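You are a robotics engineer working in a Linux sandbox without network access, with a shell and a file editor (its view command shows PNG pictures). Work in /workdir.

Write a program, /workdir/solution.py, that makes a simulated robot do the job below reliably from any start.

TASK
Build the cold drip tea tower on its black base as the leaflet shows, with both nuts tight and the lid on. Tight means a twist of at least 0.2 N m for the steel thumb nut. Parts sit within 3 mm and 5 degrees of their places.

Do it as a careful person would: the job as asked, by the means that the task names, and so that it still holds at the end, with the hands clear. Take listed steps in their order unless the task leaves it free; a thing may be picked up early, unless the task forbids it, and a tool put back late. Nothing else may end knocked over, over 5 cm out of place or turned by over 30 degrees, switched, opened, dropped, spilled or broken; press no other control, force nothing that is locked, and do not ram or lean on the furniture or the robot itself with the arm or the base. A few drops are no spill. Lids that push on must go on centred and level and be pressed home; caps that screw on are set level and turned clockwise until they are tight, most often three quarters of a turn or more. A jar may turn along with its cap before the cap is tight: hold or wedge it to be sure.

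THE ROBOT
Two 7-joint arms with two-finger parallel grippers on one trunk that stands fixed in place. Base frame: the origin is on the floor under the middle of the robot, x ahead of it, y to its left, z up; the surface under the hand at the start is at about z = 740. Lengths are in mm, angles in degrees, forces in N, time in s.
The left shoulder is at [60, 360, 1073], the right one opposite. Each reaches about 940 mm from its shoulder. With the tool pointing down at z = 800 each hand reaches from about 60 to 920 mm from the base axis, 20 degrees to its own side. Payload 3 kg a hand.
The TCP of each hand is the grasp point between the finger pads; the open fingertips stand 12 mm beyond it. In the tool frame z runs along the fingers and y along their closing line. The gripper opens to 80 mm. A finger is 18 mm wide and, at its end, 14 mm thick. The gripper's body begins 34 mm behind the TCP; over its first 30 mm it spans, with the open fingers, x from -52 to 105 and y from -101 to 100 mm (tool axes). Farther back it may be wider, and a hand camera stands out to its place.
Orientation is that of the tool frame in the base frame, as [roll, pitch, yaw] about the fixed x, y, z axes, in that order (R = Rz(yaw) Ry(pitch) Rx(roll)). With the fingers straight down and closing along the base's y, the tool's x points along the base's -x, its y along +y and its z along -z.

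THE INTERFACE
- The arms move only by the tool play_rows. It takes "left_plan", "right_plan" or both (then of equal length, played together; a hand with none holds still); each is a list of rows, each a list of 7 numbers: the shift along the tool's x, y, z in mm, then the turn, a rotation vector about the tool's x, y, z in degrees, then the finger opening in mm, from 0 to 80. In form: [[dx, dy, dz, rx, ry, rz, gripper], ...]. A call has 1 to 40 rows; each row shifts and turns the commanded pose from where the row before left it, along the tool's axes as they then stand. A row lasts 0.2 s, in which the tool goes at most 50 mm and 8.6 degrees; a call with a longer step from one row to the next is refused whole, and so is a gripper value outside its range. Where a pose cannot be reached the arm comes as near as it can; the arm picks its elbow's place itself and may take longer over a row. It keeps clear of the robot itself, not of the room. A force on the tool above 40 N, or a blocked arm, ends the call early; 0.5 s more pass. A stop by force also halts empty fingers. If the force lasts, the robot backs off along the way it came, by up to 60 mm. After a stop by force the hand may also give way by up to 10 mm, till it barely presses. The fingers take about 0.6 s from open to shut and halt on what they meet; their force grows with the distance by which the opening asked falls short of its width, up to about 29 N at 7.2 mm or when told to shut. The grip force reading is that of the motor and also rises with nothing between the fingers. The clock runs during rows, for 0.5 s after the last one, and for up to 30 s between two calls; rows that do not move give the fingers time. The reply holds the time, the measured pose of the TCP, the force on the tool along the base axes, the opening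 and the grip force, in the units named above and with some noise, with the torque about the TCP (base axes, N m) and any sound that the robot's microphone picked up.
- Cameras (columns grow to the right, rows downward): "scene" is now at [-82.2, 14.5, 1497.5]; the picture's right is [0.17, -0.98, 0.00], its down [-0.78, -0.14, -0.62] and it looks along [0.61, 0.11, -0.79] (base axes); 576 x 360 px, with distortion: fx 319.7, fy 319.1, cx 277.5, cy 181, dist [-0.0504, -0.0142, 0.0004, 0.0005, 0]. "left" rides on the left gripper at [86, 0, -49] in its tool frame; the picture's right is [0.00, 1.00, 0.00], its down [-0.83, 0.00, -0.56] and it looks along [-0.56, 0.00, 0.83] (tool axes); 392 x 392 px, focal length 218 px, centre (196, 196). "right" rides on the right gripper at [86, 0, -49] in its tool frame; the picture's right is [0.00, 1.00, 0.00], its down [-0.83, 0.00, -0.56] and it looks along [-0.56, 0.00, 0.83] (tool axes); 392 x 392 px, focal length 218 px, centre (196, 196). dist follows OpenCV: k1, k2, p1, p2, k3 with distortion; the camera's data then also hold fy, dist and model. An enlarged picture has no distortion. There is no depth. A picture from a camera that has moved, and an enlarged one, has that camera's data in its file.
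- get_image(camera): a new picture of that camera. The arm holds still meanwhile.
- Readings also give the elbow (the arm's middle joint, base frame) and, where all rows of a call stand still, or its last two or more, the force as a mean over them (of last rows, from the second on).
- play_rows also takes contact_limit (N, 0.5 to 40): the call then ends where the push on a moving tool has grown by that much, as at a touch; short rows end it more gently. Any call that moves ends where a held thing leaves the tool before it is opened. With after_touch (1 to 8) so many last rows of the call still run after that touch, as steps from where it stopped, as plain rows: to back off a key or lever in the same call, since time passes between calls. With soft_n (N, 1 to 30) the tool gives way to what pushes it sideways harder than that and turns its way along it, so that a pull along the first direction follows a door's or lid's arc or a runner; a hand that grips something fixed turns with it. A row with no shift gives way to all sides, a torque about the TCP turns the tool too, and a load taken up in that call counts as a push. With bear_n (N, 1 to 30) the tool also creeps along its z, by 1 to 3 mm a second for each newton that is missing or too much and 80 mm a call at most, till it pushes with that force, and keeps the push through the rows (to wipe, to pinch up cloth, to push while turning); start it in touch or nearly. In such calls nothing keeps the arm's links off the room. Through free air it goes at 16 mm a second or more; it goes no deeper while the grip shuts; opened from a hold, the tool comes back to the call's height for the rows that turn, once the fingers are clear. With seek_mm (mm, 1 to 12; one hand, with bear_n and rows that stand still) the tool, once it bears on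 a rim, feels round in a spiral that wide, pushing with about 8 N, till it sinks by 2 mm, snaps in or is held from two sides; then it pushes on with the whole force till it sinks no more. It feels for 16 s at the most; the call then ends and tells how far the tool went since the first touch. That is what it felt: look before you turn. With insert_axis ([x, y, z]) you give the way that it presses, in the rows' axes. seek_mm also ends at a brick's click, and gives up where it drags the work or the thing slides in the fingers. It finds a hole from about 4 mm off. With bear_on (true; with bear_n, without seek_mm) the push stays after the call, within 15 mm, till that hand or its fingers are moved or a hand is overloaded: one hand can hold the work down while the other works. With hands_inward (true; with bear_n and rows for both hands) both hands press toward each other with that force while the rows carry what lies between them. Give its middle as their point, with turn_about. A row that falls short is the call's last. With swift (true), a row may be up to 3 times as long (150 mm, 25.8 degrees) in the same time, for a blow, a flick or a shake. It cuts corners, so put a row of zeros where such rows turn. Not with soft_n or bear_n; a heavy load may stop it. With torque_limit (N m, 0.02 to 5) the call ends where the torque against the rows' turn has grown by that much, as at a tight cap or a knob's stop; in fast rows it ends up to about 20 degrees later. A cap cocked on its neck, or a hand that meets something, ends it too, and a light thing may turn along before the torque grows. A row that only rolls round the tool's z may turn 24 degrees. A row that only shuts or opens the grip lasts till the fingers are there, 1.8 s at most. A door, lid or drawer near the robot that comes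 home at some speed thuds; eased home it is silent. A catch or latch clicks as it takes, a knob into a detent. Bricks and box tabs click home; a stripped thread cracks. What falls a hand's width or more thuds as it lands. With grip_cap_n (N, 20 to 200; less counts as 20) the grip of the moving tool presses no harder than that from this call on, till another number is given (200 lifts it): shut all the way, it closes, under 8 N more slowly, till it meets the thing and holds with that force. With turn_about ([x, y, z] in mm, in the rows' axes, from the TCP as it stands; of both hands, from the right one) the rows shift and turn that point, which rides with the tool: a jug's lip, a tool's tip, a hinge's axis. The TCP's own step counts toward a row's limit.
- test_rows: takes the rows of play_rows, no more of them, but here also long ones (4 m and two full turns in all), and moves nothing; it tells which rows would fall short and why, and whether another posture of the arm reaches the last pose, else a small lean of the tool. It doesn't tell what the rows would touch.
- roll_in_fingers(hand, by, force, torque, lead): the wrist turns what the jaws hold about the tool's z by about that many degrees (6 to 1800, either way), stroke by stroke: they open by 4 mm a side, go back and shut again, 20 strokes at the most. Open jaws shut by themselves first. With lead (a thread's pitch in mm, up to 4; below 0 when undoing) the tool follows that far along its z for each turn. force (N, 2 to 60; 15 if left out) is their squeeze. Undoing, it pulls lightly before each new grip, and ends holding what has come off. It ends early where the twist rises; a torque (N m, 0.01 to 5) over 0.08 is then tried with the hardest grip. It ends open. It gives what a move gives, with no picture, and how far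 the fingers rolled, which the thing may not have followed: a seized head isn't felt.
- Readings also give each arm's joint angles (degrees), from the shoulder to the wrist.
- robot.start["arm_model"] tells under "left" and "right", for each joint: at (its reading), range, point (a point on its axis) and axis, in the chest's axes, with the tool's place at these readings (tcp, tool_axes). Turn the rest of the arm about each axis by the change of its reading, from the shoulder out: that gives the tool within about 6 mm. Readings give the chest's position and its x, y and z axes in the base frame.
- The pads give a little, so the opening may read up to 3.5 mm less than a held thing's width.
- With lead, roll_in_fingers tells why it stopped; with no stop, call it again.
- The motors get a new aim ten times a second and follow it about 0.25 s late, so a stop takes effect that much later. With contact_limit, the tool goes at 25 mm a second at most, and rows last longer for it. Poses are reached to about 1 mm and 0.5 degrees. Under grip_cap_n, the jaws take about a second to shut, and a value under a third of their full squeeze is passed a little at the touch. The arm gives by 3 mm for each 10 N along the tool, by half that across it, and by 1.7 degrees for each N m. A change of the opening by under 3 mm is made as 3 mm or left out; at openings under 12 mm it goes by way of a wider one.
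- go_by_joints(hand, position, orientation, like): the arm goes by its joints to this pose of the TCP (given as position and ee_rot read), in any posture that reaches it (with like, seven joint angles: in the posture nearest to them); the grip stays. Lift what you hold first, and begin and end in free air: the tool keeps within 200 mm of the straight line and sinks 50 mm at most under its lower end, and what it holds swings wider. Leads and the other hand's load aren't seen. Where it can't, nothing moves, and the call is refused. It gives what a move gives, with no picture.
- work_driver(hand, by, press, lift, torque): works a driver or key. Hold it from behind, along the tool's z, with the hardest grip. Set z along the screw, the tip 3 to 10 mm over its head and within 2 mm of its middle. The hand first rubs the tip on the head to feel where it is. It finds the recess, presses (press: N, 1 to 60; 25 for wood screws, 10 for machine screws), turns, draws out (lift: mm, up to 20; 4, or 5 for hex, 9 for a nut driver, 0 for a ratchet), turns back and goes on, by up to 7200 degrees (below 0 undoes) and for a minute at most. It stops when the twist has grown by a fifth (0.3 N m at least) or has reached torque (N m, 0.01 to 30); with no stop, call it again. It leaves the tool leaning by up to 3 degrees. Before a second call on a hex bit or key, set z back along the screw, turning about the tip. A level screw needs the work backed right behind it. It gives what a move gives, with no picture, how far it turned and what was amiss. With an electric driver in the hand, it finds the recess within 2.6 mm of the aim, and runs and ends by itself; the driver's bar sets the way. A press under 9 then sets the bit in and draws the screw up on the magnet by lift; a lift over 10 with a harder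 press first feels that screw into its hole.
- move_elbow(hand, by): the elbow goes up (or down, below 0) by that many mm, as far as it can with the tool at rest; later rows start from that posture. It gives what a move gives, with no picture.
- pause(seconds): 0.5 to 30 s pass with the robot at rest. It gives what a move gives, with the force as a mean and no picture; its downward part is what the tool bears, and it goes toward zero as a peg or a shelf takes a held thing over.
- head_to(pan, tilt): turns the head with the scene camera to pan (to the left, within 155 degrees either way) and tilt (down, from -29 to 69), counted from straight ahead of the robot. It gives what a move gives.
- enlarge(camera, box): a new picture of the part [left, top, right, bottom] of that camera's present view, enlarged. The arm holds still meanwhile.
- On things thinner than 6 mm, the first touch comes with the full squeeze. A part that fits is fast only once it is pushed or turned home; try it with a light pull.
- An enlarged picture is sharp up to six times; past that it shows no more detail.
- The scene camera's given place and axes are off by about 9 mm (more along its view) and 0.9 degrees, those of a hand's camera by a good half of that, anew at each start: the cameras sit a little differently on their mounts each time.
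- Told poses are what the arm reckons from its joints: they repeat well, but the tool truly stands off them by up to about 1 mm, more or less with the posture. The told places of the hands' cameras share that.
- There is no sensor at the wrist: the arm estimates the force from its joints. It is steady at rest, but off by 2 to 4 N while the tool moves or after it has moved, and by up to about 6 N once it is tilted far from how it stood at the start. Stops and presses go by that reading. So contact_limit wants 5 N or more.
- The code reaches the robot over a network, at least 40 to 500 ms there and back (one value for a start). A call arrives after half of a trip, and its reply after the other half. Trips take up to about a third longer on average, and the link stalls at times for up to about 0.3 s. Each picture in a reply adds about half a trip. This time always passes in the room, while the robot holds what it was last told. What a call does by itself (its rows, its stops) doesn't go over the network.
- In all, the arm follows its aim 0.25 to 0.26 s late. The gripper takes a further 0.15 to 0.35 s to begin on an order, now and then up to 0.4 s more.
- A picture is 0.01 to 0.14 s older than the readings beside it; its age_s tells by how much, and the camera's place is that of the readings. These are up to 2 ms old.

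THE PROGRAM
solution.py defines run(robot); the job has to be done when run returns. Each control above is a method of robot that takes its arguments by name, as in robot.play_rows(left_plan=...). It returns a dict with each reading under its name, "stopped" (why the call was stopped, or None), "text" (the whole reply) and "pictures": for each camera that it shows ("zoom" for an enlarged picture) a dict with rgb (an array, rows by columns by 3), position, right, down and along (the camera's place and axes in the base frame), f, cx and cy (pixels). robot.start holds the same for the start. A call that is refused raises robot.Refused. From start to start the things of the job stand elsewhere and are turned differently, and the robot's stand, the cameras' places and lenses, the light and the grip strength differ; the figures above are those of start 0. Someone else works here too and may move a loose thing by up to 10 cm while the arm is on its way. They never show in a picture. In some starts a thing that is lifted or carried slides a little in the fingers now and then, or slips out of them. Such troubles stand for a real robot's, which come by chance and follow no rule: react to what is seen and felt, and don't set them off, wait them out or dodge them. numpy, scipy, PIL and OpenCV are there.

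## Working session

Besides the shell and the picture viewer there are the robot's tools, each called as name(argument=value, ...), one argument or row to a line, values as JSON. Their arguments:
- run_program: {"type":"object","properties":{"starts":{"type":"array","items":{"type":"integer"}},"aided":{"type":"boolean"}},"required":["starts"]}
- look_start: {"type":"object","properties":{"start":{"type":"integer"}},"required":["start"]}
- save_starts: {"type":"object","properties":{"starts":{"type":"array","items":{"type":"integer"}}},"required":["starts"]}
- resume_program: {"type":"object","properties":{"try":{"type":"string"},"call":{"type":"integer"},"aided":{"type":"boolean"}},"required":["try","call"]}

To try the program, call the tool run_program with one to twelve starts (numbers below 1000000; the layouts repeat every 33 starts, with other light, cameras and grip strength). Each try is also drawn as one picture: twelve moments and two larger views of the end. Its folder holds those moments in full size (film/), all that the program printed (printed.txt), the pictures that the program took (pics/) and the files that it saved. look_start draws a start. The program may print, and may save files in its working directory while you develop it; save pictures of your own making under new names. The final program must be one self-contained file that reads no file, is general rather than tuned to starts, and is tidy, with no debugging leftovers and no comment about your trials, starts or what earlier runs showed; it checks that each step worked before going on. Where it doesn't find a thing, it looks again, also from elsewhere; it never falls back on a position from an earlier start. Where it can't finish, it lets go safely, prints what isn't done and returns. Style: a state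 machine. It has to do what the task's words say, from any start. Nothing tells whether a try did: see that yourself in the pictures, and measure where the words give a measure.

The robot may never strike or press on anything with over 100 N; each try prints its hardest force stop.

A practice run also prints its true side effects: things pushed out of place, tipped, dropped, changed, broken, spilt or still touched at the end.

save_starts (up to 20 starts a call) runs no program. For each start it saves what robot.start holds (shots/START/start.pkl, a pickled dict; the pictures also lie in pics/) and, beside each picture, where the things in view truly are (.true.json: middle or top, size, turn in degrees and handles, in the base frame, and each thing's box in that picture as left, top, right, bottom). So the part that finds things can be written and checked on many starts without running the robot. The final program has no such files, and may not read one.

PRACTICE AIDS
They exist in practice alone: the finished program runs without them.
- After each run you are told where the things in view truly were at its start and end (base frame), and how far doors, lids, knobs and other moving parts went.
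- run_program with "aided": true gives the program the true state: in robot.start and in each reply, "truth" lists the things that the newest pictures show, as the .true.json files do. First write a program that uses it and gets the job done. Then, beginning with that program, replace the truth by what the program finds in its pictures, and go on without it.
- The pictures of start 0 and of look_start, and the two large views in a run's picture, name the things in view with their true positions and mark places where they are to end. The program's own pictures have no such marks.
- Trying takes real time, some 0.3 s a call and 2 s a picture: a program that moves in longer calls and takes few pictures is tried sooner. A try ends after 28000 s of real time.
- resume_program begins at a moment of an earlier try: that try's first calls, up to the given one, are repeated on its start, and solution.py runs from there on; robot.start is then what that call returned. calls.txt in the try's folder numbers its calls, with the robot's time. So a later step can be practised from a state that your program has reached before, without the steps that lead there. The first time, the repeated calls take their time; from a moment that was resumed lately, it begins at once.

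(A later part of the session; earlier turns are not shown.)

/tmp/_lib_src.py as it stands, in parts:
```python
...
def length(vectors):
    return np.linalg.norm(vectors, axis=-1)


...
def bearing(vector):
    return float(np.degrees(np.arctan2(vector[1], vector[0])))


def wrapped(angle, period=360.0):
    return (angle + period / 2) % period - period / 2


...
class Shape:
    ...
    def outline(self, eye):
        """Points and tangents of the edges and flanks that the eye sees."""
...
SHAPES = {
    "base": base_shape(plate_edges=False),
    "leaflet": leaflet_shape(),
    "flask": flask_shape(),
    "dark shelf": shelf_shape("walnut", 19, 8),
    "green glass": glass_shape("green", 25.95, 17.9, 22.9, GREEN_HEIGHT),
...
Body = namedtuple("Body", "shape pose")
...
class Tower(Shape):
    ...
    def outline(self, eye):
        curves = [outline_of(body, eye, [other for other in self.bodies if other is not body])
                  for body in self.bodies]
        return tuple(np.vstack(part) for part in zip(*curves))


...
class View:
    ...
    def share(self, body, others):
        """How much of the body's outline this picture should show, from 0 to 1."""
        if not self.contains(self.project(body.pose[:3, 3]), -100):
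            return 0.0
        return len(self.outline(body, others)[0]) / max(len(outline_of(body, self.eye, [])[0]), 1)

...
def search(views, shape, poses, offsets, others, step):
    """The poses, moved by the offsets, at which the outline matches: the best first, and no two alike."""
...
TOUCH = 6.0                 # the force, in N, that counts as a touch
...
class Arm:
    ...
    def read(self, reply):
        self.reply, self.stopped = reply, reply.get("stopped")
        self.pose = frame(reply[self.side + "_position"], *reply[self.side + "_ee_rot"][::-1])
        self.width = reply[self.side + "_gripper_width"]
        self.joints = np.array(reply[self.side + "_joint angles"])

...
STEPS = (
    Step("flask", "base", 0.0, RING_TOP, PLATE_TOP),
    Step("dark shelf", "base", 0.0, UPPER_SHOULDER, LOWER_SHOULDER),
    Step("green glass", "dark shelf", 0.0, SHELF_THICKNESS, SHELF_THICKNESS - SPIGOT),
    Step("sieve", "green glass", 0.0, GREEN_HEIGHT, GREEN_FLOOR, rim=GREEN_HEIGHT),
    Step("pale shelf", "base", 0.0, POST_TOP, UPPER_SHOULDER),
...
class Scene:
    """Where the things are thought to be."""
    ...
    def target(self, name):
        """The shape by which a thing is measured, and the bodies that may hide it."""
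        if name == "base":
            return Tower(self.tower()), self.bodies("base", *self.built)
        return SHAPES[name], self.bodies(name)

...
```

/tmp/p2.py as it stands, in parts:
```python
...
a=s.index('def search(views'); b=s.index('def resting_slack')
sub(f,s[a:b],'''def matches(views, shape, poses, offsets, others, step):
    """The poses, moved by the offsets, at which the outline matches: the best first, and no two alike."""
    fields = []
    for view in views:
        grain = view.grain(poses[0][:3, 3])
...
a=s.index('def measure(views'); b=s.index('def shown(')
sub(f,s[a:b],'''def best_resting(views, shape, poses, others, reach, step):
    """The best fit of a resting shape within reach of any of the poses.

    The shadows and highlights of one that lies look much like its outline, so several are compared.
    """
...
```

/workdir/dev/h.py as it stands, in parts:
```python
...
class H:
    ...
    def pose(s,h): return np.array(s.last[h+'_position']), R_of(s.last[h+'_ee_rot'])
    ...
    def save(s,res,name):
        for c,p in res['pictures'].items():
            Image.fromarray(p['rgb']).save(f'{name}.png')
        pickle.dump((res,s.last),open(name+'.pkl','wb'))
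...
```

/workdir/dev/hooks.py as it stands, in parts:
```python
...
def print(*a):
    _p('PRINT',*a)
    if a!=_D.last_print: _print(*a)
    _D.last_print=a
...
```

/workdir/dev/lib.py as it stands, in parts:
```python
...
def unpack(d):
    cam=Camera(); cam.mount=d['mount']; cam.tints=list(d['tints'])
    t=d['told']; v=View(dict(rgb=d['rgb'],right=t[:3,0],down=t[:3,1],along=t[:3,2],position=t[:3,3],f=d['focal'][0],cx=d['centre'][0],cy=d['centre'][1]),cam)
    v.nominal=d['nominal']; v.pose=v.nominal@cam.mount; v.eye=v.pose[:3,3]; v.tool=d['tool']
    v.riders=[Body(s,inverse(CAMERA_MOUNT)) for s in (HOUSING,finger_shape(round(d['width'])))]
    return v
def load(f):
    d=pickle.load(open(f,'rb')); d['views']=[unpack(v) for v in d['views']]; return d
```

View /workdir/runs/037_start124/film.png

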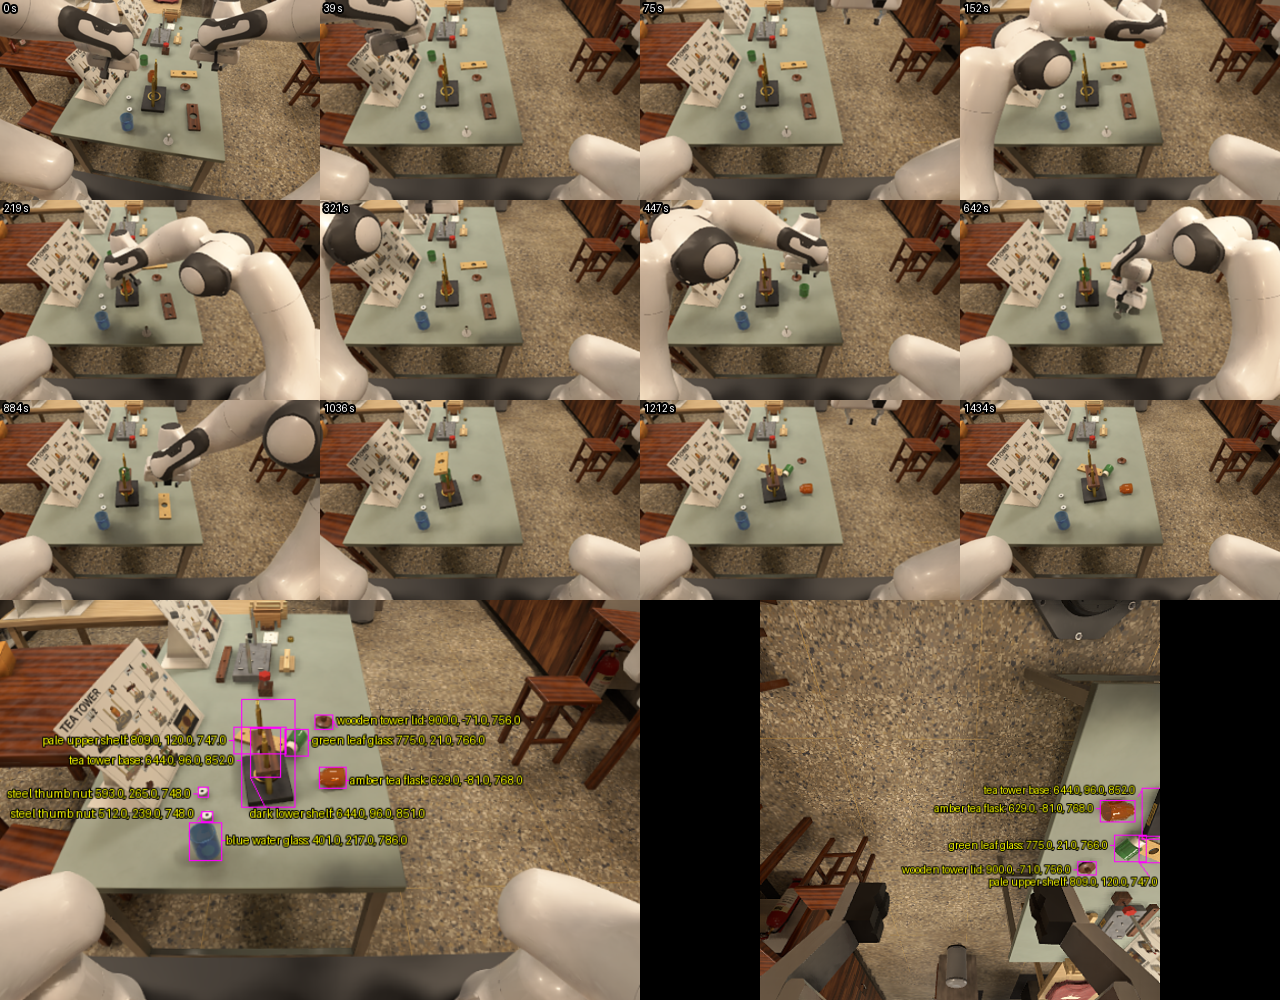

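```bash
cd /workdir; ls runs/037_start124 | grep "^[od]0[0-2]" | tr '\n' ' '; python3 - <<'E'
from PIL import Image
import glob
fs=sorted(glob.glob('/workdir/runs/037_start124/o*'))
i=[k for k,f in enumerate(fs) if 'held' in f][2]
fs=fs[i:i+6]; print(fs)
W=Image.new('RGB',(1800,1200))
for i,f in enumerate(fs): W.paste(Image.open(f).resize((600,600)),(i%3*600,i//3*600))
W.save('/workdir/v/a.png')
E
echo; grep -c FEEL_IN runs/0[23]*/log.txt | grep -v ":0"; grep -h "FEEL_IN" runs/0[23]*/log.txt | cut -c1-150
```

```text
d001_measure.pkl d002_measure.pkl d003_measure.pkl d004_held.pkl d005_held.pkl d006_measure.pkl d007_measure.pkl d008_measure.pkl d011_survey.pkl d012_measure.pkl d013_measure.pkl d014_measure.pkl d015_held.pkl d016_measure.pkl d017_held.pkl d018_held.pkl d019_measure.pkl d020_measure.pkl d021_measure.pkl d022_measure.pkl d023_measure.pkl d024_measure.pkl d025_measure.pkl d026_measure.pkl d027_measure.pkl d028_measure.pkl o001_inspect_pale_shelf.jpg o002_inspect_pale_shelf.jpg o003_confirm_pale_shelf.jpg o004_held_pale_shelf.jpg o005_held_pale_shelf.jpg o006_inspect_pale_shelf.jpg o007_inspect_pale_shelf.jpg o008_confirm_pale_shelf.jpg o009_confirm_base.jpg o010_find_pale_shelf.jpg o012_inspect_pale_shelf.jpg o013_inspect_pale_shelf.jpg o014_confirm_pale_shelf.jpg o015_held_pale_shelf.jpg o016_confirm_base.jpg o017_held_pale_shelf.jpg o018_held_pale_shelf.jpg o019_find_in_tower_pale_shelf.jpg o020_confirm_base.jpg o021_find_in_tower_pale_shelf.jpg o022_inspect_pale_shelf.jpg o023_confirm_pale_shelf.jpg o024_confirm_pale_shelf.jpg o025_find_in_tower_pale_shelf.jpg o026_find_in_tower_pale_shelf.jpg o027_find_in_tower_pale_shelf.jpg o028_find_in_tower_pale_shelf.jpg o029_confirm_base.jpg ['/workdir/runs/037_start124/o015_held_pale_shelf.jpg', '/workdir/runs/037_start124/o016_confirm_base.jpg',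 '/workdir/runs/037_start124/o017_held_pale_shelf.jpg', '/workdir/runs/037_start124/o018_held_pale_shelf.jpg', '/workdir/runs/037_start124/o019_find_in_tower_pale_shelf.jpg', '/workdir/runs/037_start124/o020_confirm_base.jpg']

runs/020_start48/log.txt:1
runs/020_start50/log.txt:1
runs/020_start58/log.txt:2
runs/021_start60/log.txt:1
runs/021_start63/log.txt:1
runs/021_start64/log.txt:1
runs/021_start66/log.txt:1
runs/021_start69/log.txt:2
runs/021_start70/log.txt:1
runs/026_start72/log.txt:1
runs/035_start113/log.txt:1
runs/035_start114/log.txt:1
runs/035_start116/log.txt:1
runs/036_start118/log.txt:1
runs/036_start119/log.txt:1
runs/037_start124/log.txt:1
[ 283.3 c165]   FEEL_IN foot 106.5 (entry 196.0 seat 104.0) off [-0.74  0.07] lean 1.2 yaw 0.6 None
[ 462.2 c273]   FEEL_IN foot 195.8 (entry 224.0 seat 196.0) off [-0.74 -0.17] lean 0.7 yaw -0.6 stopped in row 2 (right hand): it sank and bears again
[ 270.2 c155]   FEEL_IN foot 107.6 (entry 196.0 seat 104.0) off [-0.67 -0.21] lean 0.5 yaw 0.5 None
[ 308.7 c163]   FEEL_IN foot 101.5 (entry 196.0 seat 104.0) off [-0.5 -0.2] lean 0.4 yaw -0.9 None
[ 506.2 c310]   FEEL_IN foot 195.2 (entry 224.0 seat 196.0) off [ 0.25 -0.45] lean 1.1 yaw -0.1 stopped in row 2 (left hand): it sank and bears again,
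[ 753.2 c443]   FEEL_IN foot 195.6 (entry 224.0 seat 196.0) off [-2.44  0.01] lean 0.5 yaw -0.2 stopped in row 2 (right hand): it sank and bears again
[ 538.8 c272]   FEEL_IN foot 195.7 (entry 224.0 seat 196.0) off [ 1.18 -0.94] lean 4.4 yaw -0.2 stopped in row 2 (left hand): it sank and bears again,
[ 529.8 c305]   FEEL_IN foot 195.5 (entry 224.0 seat 196.0) off [-0.2  -0.21] lean 1.5 yaw -0.3 stopped in row 2 (right hand): it sank and bears again
[ 514.6 c295]   FEEL_IN foot 204.5 (entry 224.0 seat 196.0) off [0.62 0.34] lean 1.7 yaw -0.3 stopped in row 2 (right hand): it sank and bears again, 
[ 531.1 c303]   FEEL_IN foot 195.0 (entry 224.0 seat 196.0) off [1.44 0.17] lean 3.7 yaw -1.2 stopped in row 2 (right hand): it sank and bears again, 
[1054.8 c553]   FEEL_IN foot 195.3 (entry 224.0 seat 196.0) off [ 1.1  -0.67] lean 2.3 yaw 0.3 stopped in row 2 (left hand): it sank and bears again, 
[ 345.5 c185]   FEEL_IN foot 103.3 (entry 196.0 seat 104.0) off [0.67 0.07] lean 0.9 yaw 0.9 None
[ 735.6 c433]   FEEL_IN foot 195.8 (entry 224.0 seat 196.0) off [-0.25 -0.72] lean 3.9 yaw -0.2 stopped in row 2 (left hand): it sank and bears again,
[ 640.3 c392]   FEEL_IN foot 195.4 (entry 224.0 seat 196.0) off [-1.21  0.13] lean 2.1 yaw 0.3 stopped in row 2 (right hand): it sank and bears again,
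[ 866.0 c437]   FEEL_IN foot 196.2 (entry 224.0 seat 196.0) off [-0.26  0.86] lean 0.3 yaw 0.2 stopped in row 2 (right hand): it sank and bears again,
[ 678.2 c433]   FEEL_IN foot 195.2 (entry 224.0 seat 196.0) off [ 0.05 -1.  ] lean 1.6 yaw 0.1 stopped in row 2 (right hand): it sank and bears again,
[ 673.1 c403]   FEEL_IN foot 217.8 (entry 224.0 seat 210.0) off [0.58 3.33] lean 0.2 yaw -30.1 stopped in row 2 (left hand): it sank and bears again, 
[1013.5 c116]   FEEL_IN foot 215.9 (entry 224.0 seat 196.0) off [-0.53  0.  ] lean 2.5 yaw 0.6 stopped in row 2 (right hand): it sank and bears again,
```

View /workdir/v/a.png

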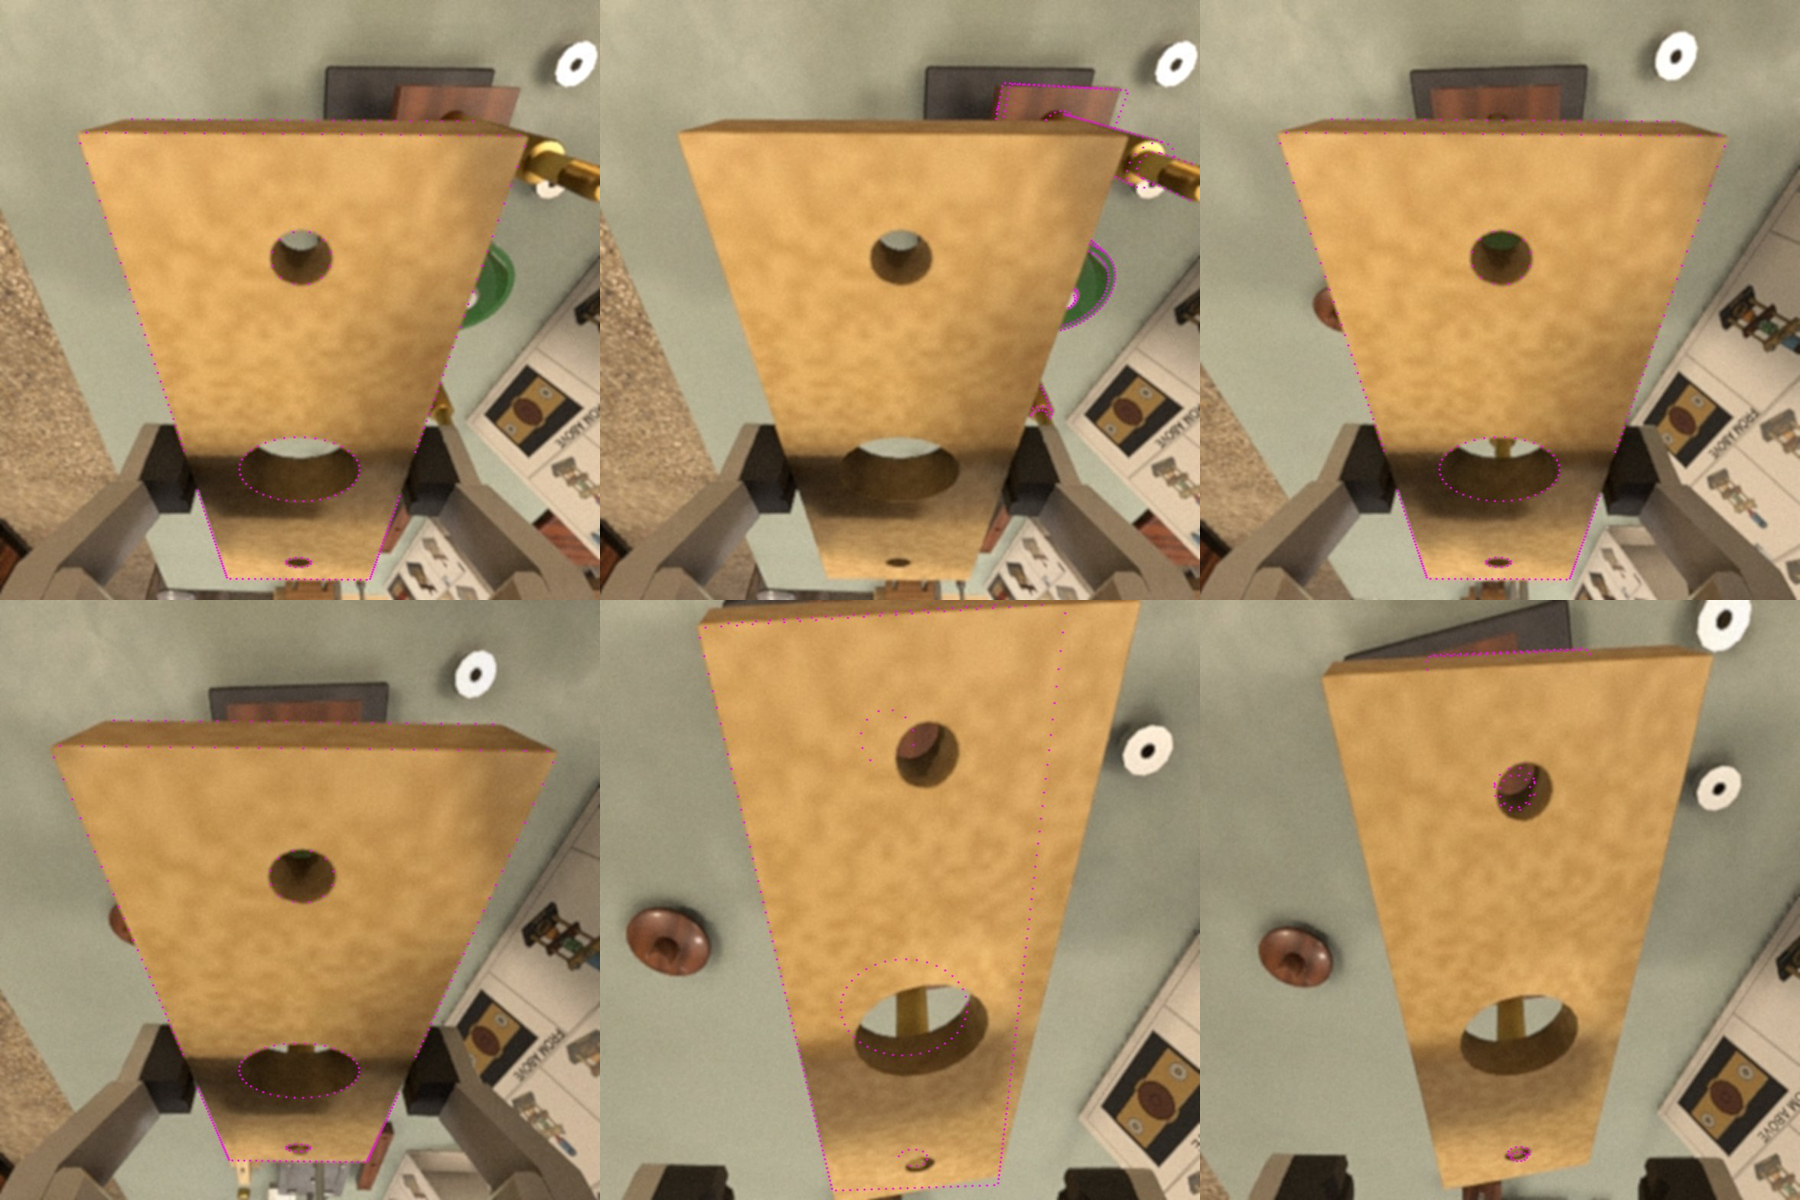

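```bash
cd /workdir; cat > dev/t64.py <<'E'
import glob,re,sys,numpy as np
part=sys.argv[1]
def w(a): return (a+90)%180-90
for f in sorted(glob.glob('/workdir/runs/0[23]*_start*/log.txt')):
    L=open(f).read().split('\n'); last=None; st=''; rec=None; arm='';larm=''
    for l in L:
        m=re.search(r'STATE (\w+) (.*?) cpu',l)
        if m: st=(m.group(1),m.group(2))
        m=re.search(r'choose .* (left|right) ',l)
        if m: arm=m.group(1)[0]
        m=re.search(r'(accept confirm|adjust) base (True) (?:q \[([\d. ]+)\] col [\d.]+ )?\[(.*?)\] yaw ([-\d.]+)',l)
        if m:
            p=np.array([float(x) for x in m.group(4).split()][:2]+[float(m.group(5))])
            if st==('carry',part) and last is not None: rec=dict(q=m.group(3),d=p-last,p=p,ev='',arms=larm+arm,prior=last)
            elif st==('check',part) and rec:
                print(f.split('/')[-2],rec['arms'],'q',rec['q'],'carry-prior',np.round([*rec['d'][:2],w(rec['d'][2])],2),'check-prior',np.round([*(p-rec['prior'])[:2],w((p-rec['prior'])[2])],2),rec['ev']); rec=None
            last=p; larm=arm
        if rec and st==('insert',part):
            m=re.search(r'(lower TOUCH|FEEL_IN) foot ([\d.]+)',l)
            if m: rec['ev']+=' '+m.group(1)[-5:]+m.group(2)
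E
python3 dev/t64.py "pale shelf"
```

```text
020_start47 rl q 0.71 carry-prior [ 0.04  0.75 -0.51] check-prior [-0.43  1.06 -0.23] 
020_start48 lr q 0.64 carry-prior [-0.29  0.46 -0.05] check-prior [-0.44 -0.14 -0.05] 
020_start49 lr q 0.74 carry-prior [ 0.05  0.59 -0.51] check-prior [-0.22  0.54 -0.02] 
020_start50 lr q 0.75 carry-prior [ 0.81 -0.09  0.25] check-prior [-0.09  0.14 -0.13]  TOUCH209.4 EL_IN195.8
020_start52 rr q 0.71 carry-prior [-0.08 -0.11  0.27] check-prior [-1.21 -0.27  0.03] 
020_start53 ll q 0.76 carry-prior [-0.19  0.1   0.34] check-prior [1.41 0.32 0.97] 
020_start55 rr q 0.73 carry-prior [-0.29  0.03  0.01] check-prior [ 0.39  2.01 -1.79] 
020_start56 lr q 0.86 carry-prior [-0.32 -0.29  0.02] check-prior [-0.02 -0.45  0.28] 
020_start57 rr q 0.7 carry-prior [-0.07  0.27  0.35] check-prior [-0.41  0.45  0.22] 
020_start58 rl q 0.74 carry-prior [0.56 0.5  0.34] check-prior [0.46 0.48 0.04] 
021_start59 rl q 0.72 carry-prior [0.19 0.19 0.01] check-prior [ 0.23  1.28 -0.48] 
021_start60 ll q 0.86 carry-prior [-0.53 -1.   -0.32] check-prior [ 0.6  -0.6   0.07]  TOUCH209.0 EL_IN195.2
021_start61 ll q 0.7 carry-prior [-0.5  -0.33 -0.21] check-prior [-0.35 -0.06  0.1 ] 
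021_start62 ll q 0.81 carry-prior [-0.04 -0.03  0.03] check-prior [-0.01  0.23  0.  ] 
021_start63 lr q 0.61 carry-prior [0.61 0.86 0.54] check-prior [0.85 0.29 0.57]  TOUCH209.8 EL_IN195.6
021_start64 ll q 0.79 carry-prior [-0.39 -0.59 -0.14] check-prior [-0.06 -0.09 -0.03]  TOUCH203.8 EL_IN195.7
021_start65 rl q 0.75 carry-prior [-0.49 -0.59 -0.27] check-prior [-0.01 -0.26 -0.03] 
021_start66 rr q 0.73 carry-prior [ 0.36 -0.16 -0.31] check-prior [ 0.45 -0.49 -0.45]  TOUCH205.5 EL_IN195.5
021_start67 lr q 0.78 carry-prior [-0.74  0.97  0.1 ] check-prior [-0.94  0.46  0.09] 
021_start68 rr q 0.79 carry-prior [-0.4   0.    0.32] check-prior [-0.1   0.17  0.03] 
021_start69 rr q 0.7 carry-prior [-0.35 -0.4   1.67] check-prior [-0.23 -0.07  0.21]  TOUCH223.5 TOUCH209.7 EL_IN204.5 TOUCH216.7 EL_IN195.0
021_start70 rl q 0.74 carry-prior [-0.27 -1.2  -0.47] check-prior [ 0.23 -0.6  -0.03]  TOUCH222.2 TOUCH204.4 EL_IN195.3
024_start84 ll q 0.76 carry-prior [-0.04 -0.07  0.09] check-prior [-0.09 -0.17 -0.11] 
026_start72 ll q 0.79 carry-prior [-0.07 -0.32  0.17] check-prior [ 0.11 -0.37 -0.08] 
026_start79 rr q 0.74 carry-prior [-0.67  0.2   0.08] check-prior [-0.52 -0.1  -0.05] 
026_start81 lr q 0.74 carry-prior [ 1.03  0.16 -0.29] check-prior [0.86 0.09 0.01] 
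026_start89 lr q 0.71 carry-prior [ 1.57 -0.56 -0.2 ] check-prior [ 1.45 -0.11  0.  ] 
026_start90 rr q 0.78 carry-prior [0.   0.01 0.41] check-prior [ 0.   -0.09  0.02] 
026_start92 rl q 0.82 carry-prior [-0.25 -0.28 -0.07] check-prior [-0.08 -0.42 -0.12] 
033_start90 rr q 0.78 carry-prior [-0.53 -0.25  0.35] check-prior [-0.28 -0.23  0.16] 
033_start95 ll q 0.81 carry-prior [ 0.32 -0.04 -0.08] check-prior [-0.47 -2.44  0.51] 
035_start112 rr q 0.71 carry-prior [-0.7   0.3   0.22] check-prior [-0.63  0.26 -0.01] 
035_start113 ll q 0.7 carry-prior [ 0.28 -0.53  0.67] check-prior [0.61 0.18 0.09]  TOUCH218.8 EL_IN195.8
035_start114 lr q 0.76 carry-prior [-0.14  0.75 -0.12] check-prior [-0.3   0.41 -0.04]  TOUCH206.1 EL_IN195.4
035_start116 lr q 0.74 carry-prior [ 0.62 -0.45 -0.33] check-prior [ 0.42 -0.64 -0.12]  TOUCH210.0 EL_IN196.2
035_start117 ll q 0.75 carry-prior [ 0.24 -0.25  0.13] check-prior [ 0.35 -0.27 -0.11] 
036_start118 rr q 0.65 carry-prior [0.27 0.19 0.02] check-prior [ 0.12 -0.58  0.19]  TOUCH203.4 EL_IN195.2
036_start119 ll q 0.77 carry-prior [ 0.2  -0.16  0.  ] check-prior [1.45 0.29 1.74] 
036_start122 lr q 0.76 carry-prior [-0.81 -0.39 -0.26] check-prior [-0.88 -0.08 -0.14] 
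036_start123 rr q 0.77 carry-prior [ 0.04  0.27 -0.07] check-prior [ 0.29  0.2  -0.01] 
036_start125 rl q 0.75 carry-prior [1.02 0.03 0.04] check-prior [ 0.61 -0.8  -1.04] 
036_start126 ll q 0.77 carry-prior [-0.02 -0.25 -0.08] check-prior [ 0.67 -0.24  0.08] 
037_start124 rr q 0.59 carry-prior [-0.26  1.03 -1.83] check-prior [-3.88  6.29  0.51]  TOUCH220.3 EL_IN215.9
```

```bash
cd /workdir; export OMP_NUM_THREADS=1; cat > dev/t65.py <<'E'
"base measurements: visible share, yaw change"
exec(open('/workdir/dev/lib.py').read())
import collections
out=[]
for run in sorted(glob.glob('/workdir/runs/03[3-7]_start*'))+sorted(glob.glob('/workdir/runs/026_start*'))+sorted(glob.glob('/workdir/runs/021_start*')):
    for f in sorted(glob.glob(run+'/d*measure*')):
        d=pickle.load(open(f,'rb'))
        if d['name']!='base' or d['prior'] is None or 'before' not in d: continue
        v=unpack(d['views'][0]); sc=Scene(); sc.places,sc.built=dict(d['before']),d['built']
        held=[Body(SHAPES[n],p) for n,p in d.get('held',[]) if n in SHAPES]
        shape,others=sc.target('base'); b=Body(shape,sc.places['base'])
        sh=v.share(b,others+held); pose,q=d['fit']
        out.append((f,len(d['built']),bool(held),sh,len(v.outline(b,others+held)[0]),q,(pose-d['prior'])[:2,3],wrapped(bearing(pose[:3,0])-bearing(d['prior'][:3,0]),180)))
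pickle.dump(out,open('/tmp/base_meas.pkl','wb'))
G=collections.defaultdict(list)
for o in out: G[o[1],not o[2]].append(o)
for k in sorted(G):
    g=G[k]; y=np.abs([o[7] for o in g]); p=np.array([length(o[6]) for o in g])
    print(STEPS[min(k[0],8)].part,'check' if k[1] else 'carry',len(g),'share',np.percentile([o[3] for o in g],[0,50,100]),'n',np.percentile([o[4] for o in g],[0,50]),'q',np.percentile([o[5] for o in g],[5,50]),'yaw',np.percentile(y,[50,90,100]),'pos',np.percentile(p,[50,90,100]))
E
time python3 dev/t65.py
```

```text
flask carry 36 share [0.83 0.89 0.94] n [518.  557.5] q [0.69 0.82] yaw [0.07 0.17 0.28] pos [0.43 0.77 1.47]
flask check 36 share [0.86 0.87 0.89] n [534. 544.] q [0.74 0.84] yaw [0.09 0.24 0.4 ] pos [0.25 0.46 0.77]
dark shelf carry 36 share [0.7  0.98 1.  ] n [597.  837.5] q [0.74 0.78] yaw [0.11 0.34 0.51] pos [0.52 1.34 1.71]
dark shelf check 37 share [0.22 0.24 0.27] n [183. 204.] q [0.72 0.78] yaw [0.14 0.3  0.58] pos [0.26 0.6  0.88]
green glass carry 35 share [0.89 0.95 1.  ] n [558. 611.] q [0.7  0.76] yaw [0.09 0.2  0.4 ] pos [0.46 1.06 2.13]
green glass check 36 share [0.84 0.85 0.86] n [543. 551.] q [0.74 0.81] yaw [0.1  0.17 0.21] pos [0.27 0.56 0.88]
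sieve carry 32 share [0.93 0.99 1.  ] n [743. 798.] q [0.71 0.75] yaw [0.07 0.19 0.28] pos [0.54 1.09 1.64]
sieve check 34 share [0.94 0.96 0.97] n [750. 774.] q [0.69 0.83] yaw [0.05 0.19 0.47] pos [0.25 0.45 1.1 ]
pale shelf carry 32 share [0.16 0.3  1.  ] n [145.  273.5] q [0.63 0.75] yaw [0.21 0.53 1.83] pos [0.6  1.12 1.66]
pale shelf check 33 share [0.05 0.16 0.16] n [ 34. 112.] q [0.6  0.81] yaw [0.24 0.98 2.34] pos [0.38 1.3  6.38]
first nut carry 30 share [0.69 0.81 0.87] n [257.  541.5] q [0.59 0.79] yaw [0.05 0.15 0.91] pos [0.39 0.92 1.93]
first nut check 30 share [0.47 0.84 0.95] n [140. 647.] q [0.71 0.82] yaw [0.18 0.43 0.76] pos [0.56 1.47 1.93]
second nut carry 28 share [0.57 0.66 0.83] n [355.  535.5] q [0.63 0.78] yaw [0.09 0.45 0.95] pos [0.6  1.1  1.28]
second nut check 25 share [0.35 0.69 0.95] n [140. 535.] q [0.66 0.81] yaw [0.18 0.59 1.27] pos [0.49 1.11 1.19]
blue glass carry 24 share [0.52 0.6  0.79] n [263. 351.] q [0.73 0.87] yaw [0.19 0.59 0.7 ] pos [0.63 0.94 1.68]
blue glass check 24 share [0.44 0.51 0.76] n [222.  304.5] q [0.67 0.87] yaw [0.1  0.35 0.41] pos [0.31 0.77 1.02]
lid carry 24 share [0.89 0.91 0.94] n [717.  779.5] q [0.74 0.78] yaw [0.19 0.51 0.71] pos [0.43 0.81 1.26]
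lid check 26 share [0.75 0.77 0.84] n [608.  685.5] q [0.7  0.77] yaw [0.05 0.14 0.19] pos [0.53 1.09 1.35]
real	0m28.244s
user	0m17.933s
sys	0m1.787s
```

```bash
cd /workdir && ls && wc -l src/*.py && ls finals runs | head -100
```

```text
build.py
dev
finals
pics
runs
shots
solution.py
src
src_v1
start0
truth_all.txt
v
   125 src/a_geometry.py
   355 src/b_shapes.py
   481 src/c_vision.py
   341 src/d_arm.py
   221 src/e_scene.py
   296 src/f_planner.py
   471 src/g_task.py
  2290 total
finals:
src_v2
src_v3
v1.py
v2.py
v3.py

runs:
003_start20
004_start0
005_start0
006_start0
007_start1
008_start0
009_start16
010_start0
010_start16
010_start3
011_start0
011_start1
011_start10
011_start11
011_start12
011_start2
011_start4
011_start5
011_start6
011_start7
011_start8
011_start9
012_start2
013_start2
014_start33
014_start34
015_start34
016_start35
016_start36
016_start37
016_start38
016_start39
016_start40
017_start41
017_start42
017_start43
017_start44
017_start45
017_start46
018_start41
019_start46
020_start47
020_start48
020_start49
020_start50
020_start51
020_start52
020_start53
020_start54
020_start55
020_start56
020_start57
020_start58
021_start59
021_start60
021_start61
021_start62
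021_start63
021_start64
021_start65
021_start66
021_start67
021_start68
021_start69
021_start70
022_start71
022_start72
022_start73
022_start74
022_start75
022_start76
022_start77
022_start78
022_start79
022_start80
022_start81
022_start82
023_start63
024_start83
024_start84
024_start85
025_start86
025_start87
025_start88
025_start89
025_start90
025_start91
025_start92
025_start93
025_start94
025_start95
025_start96
```

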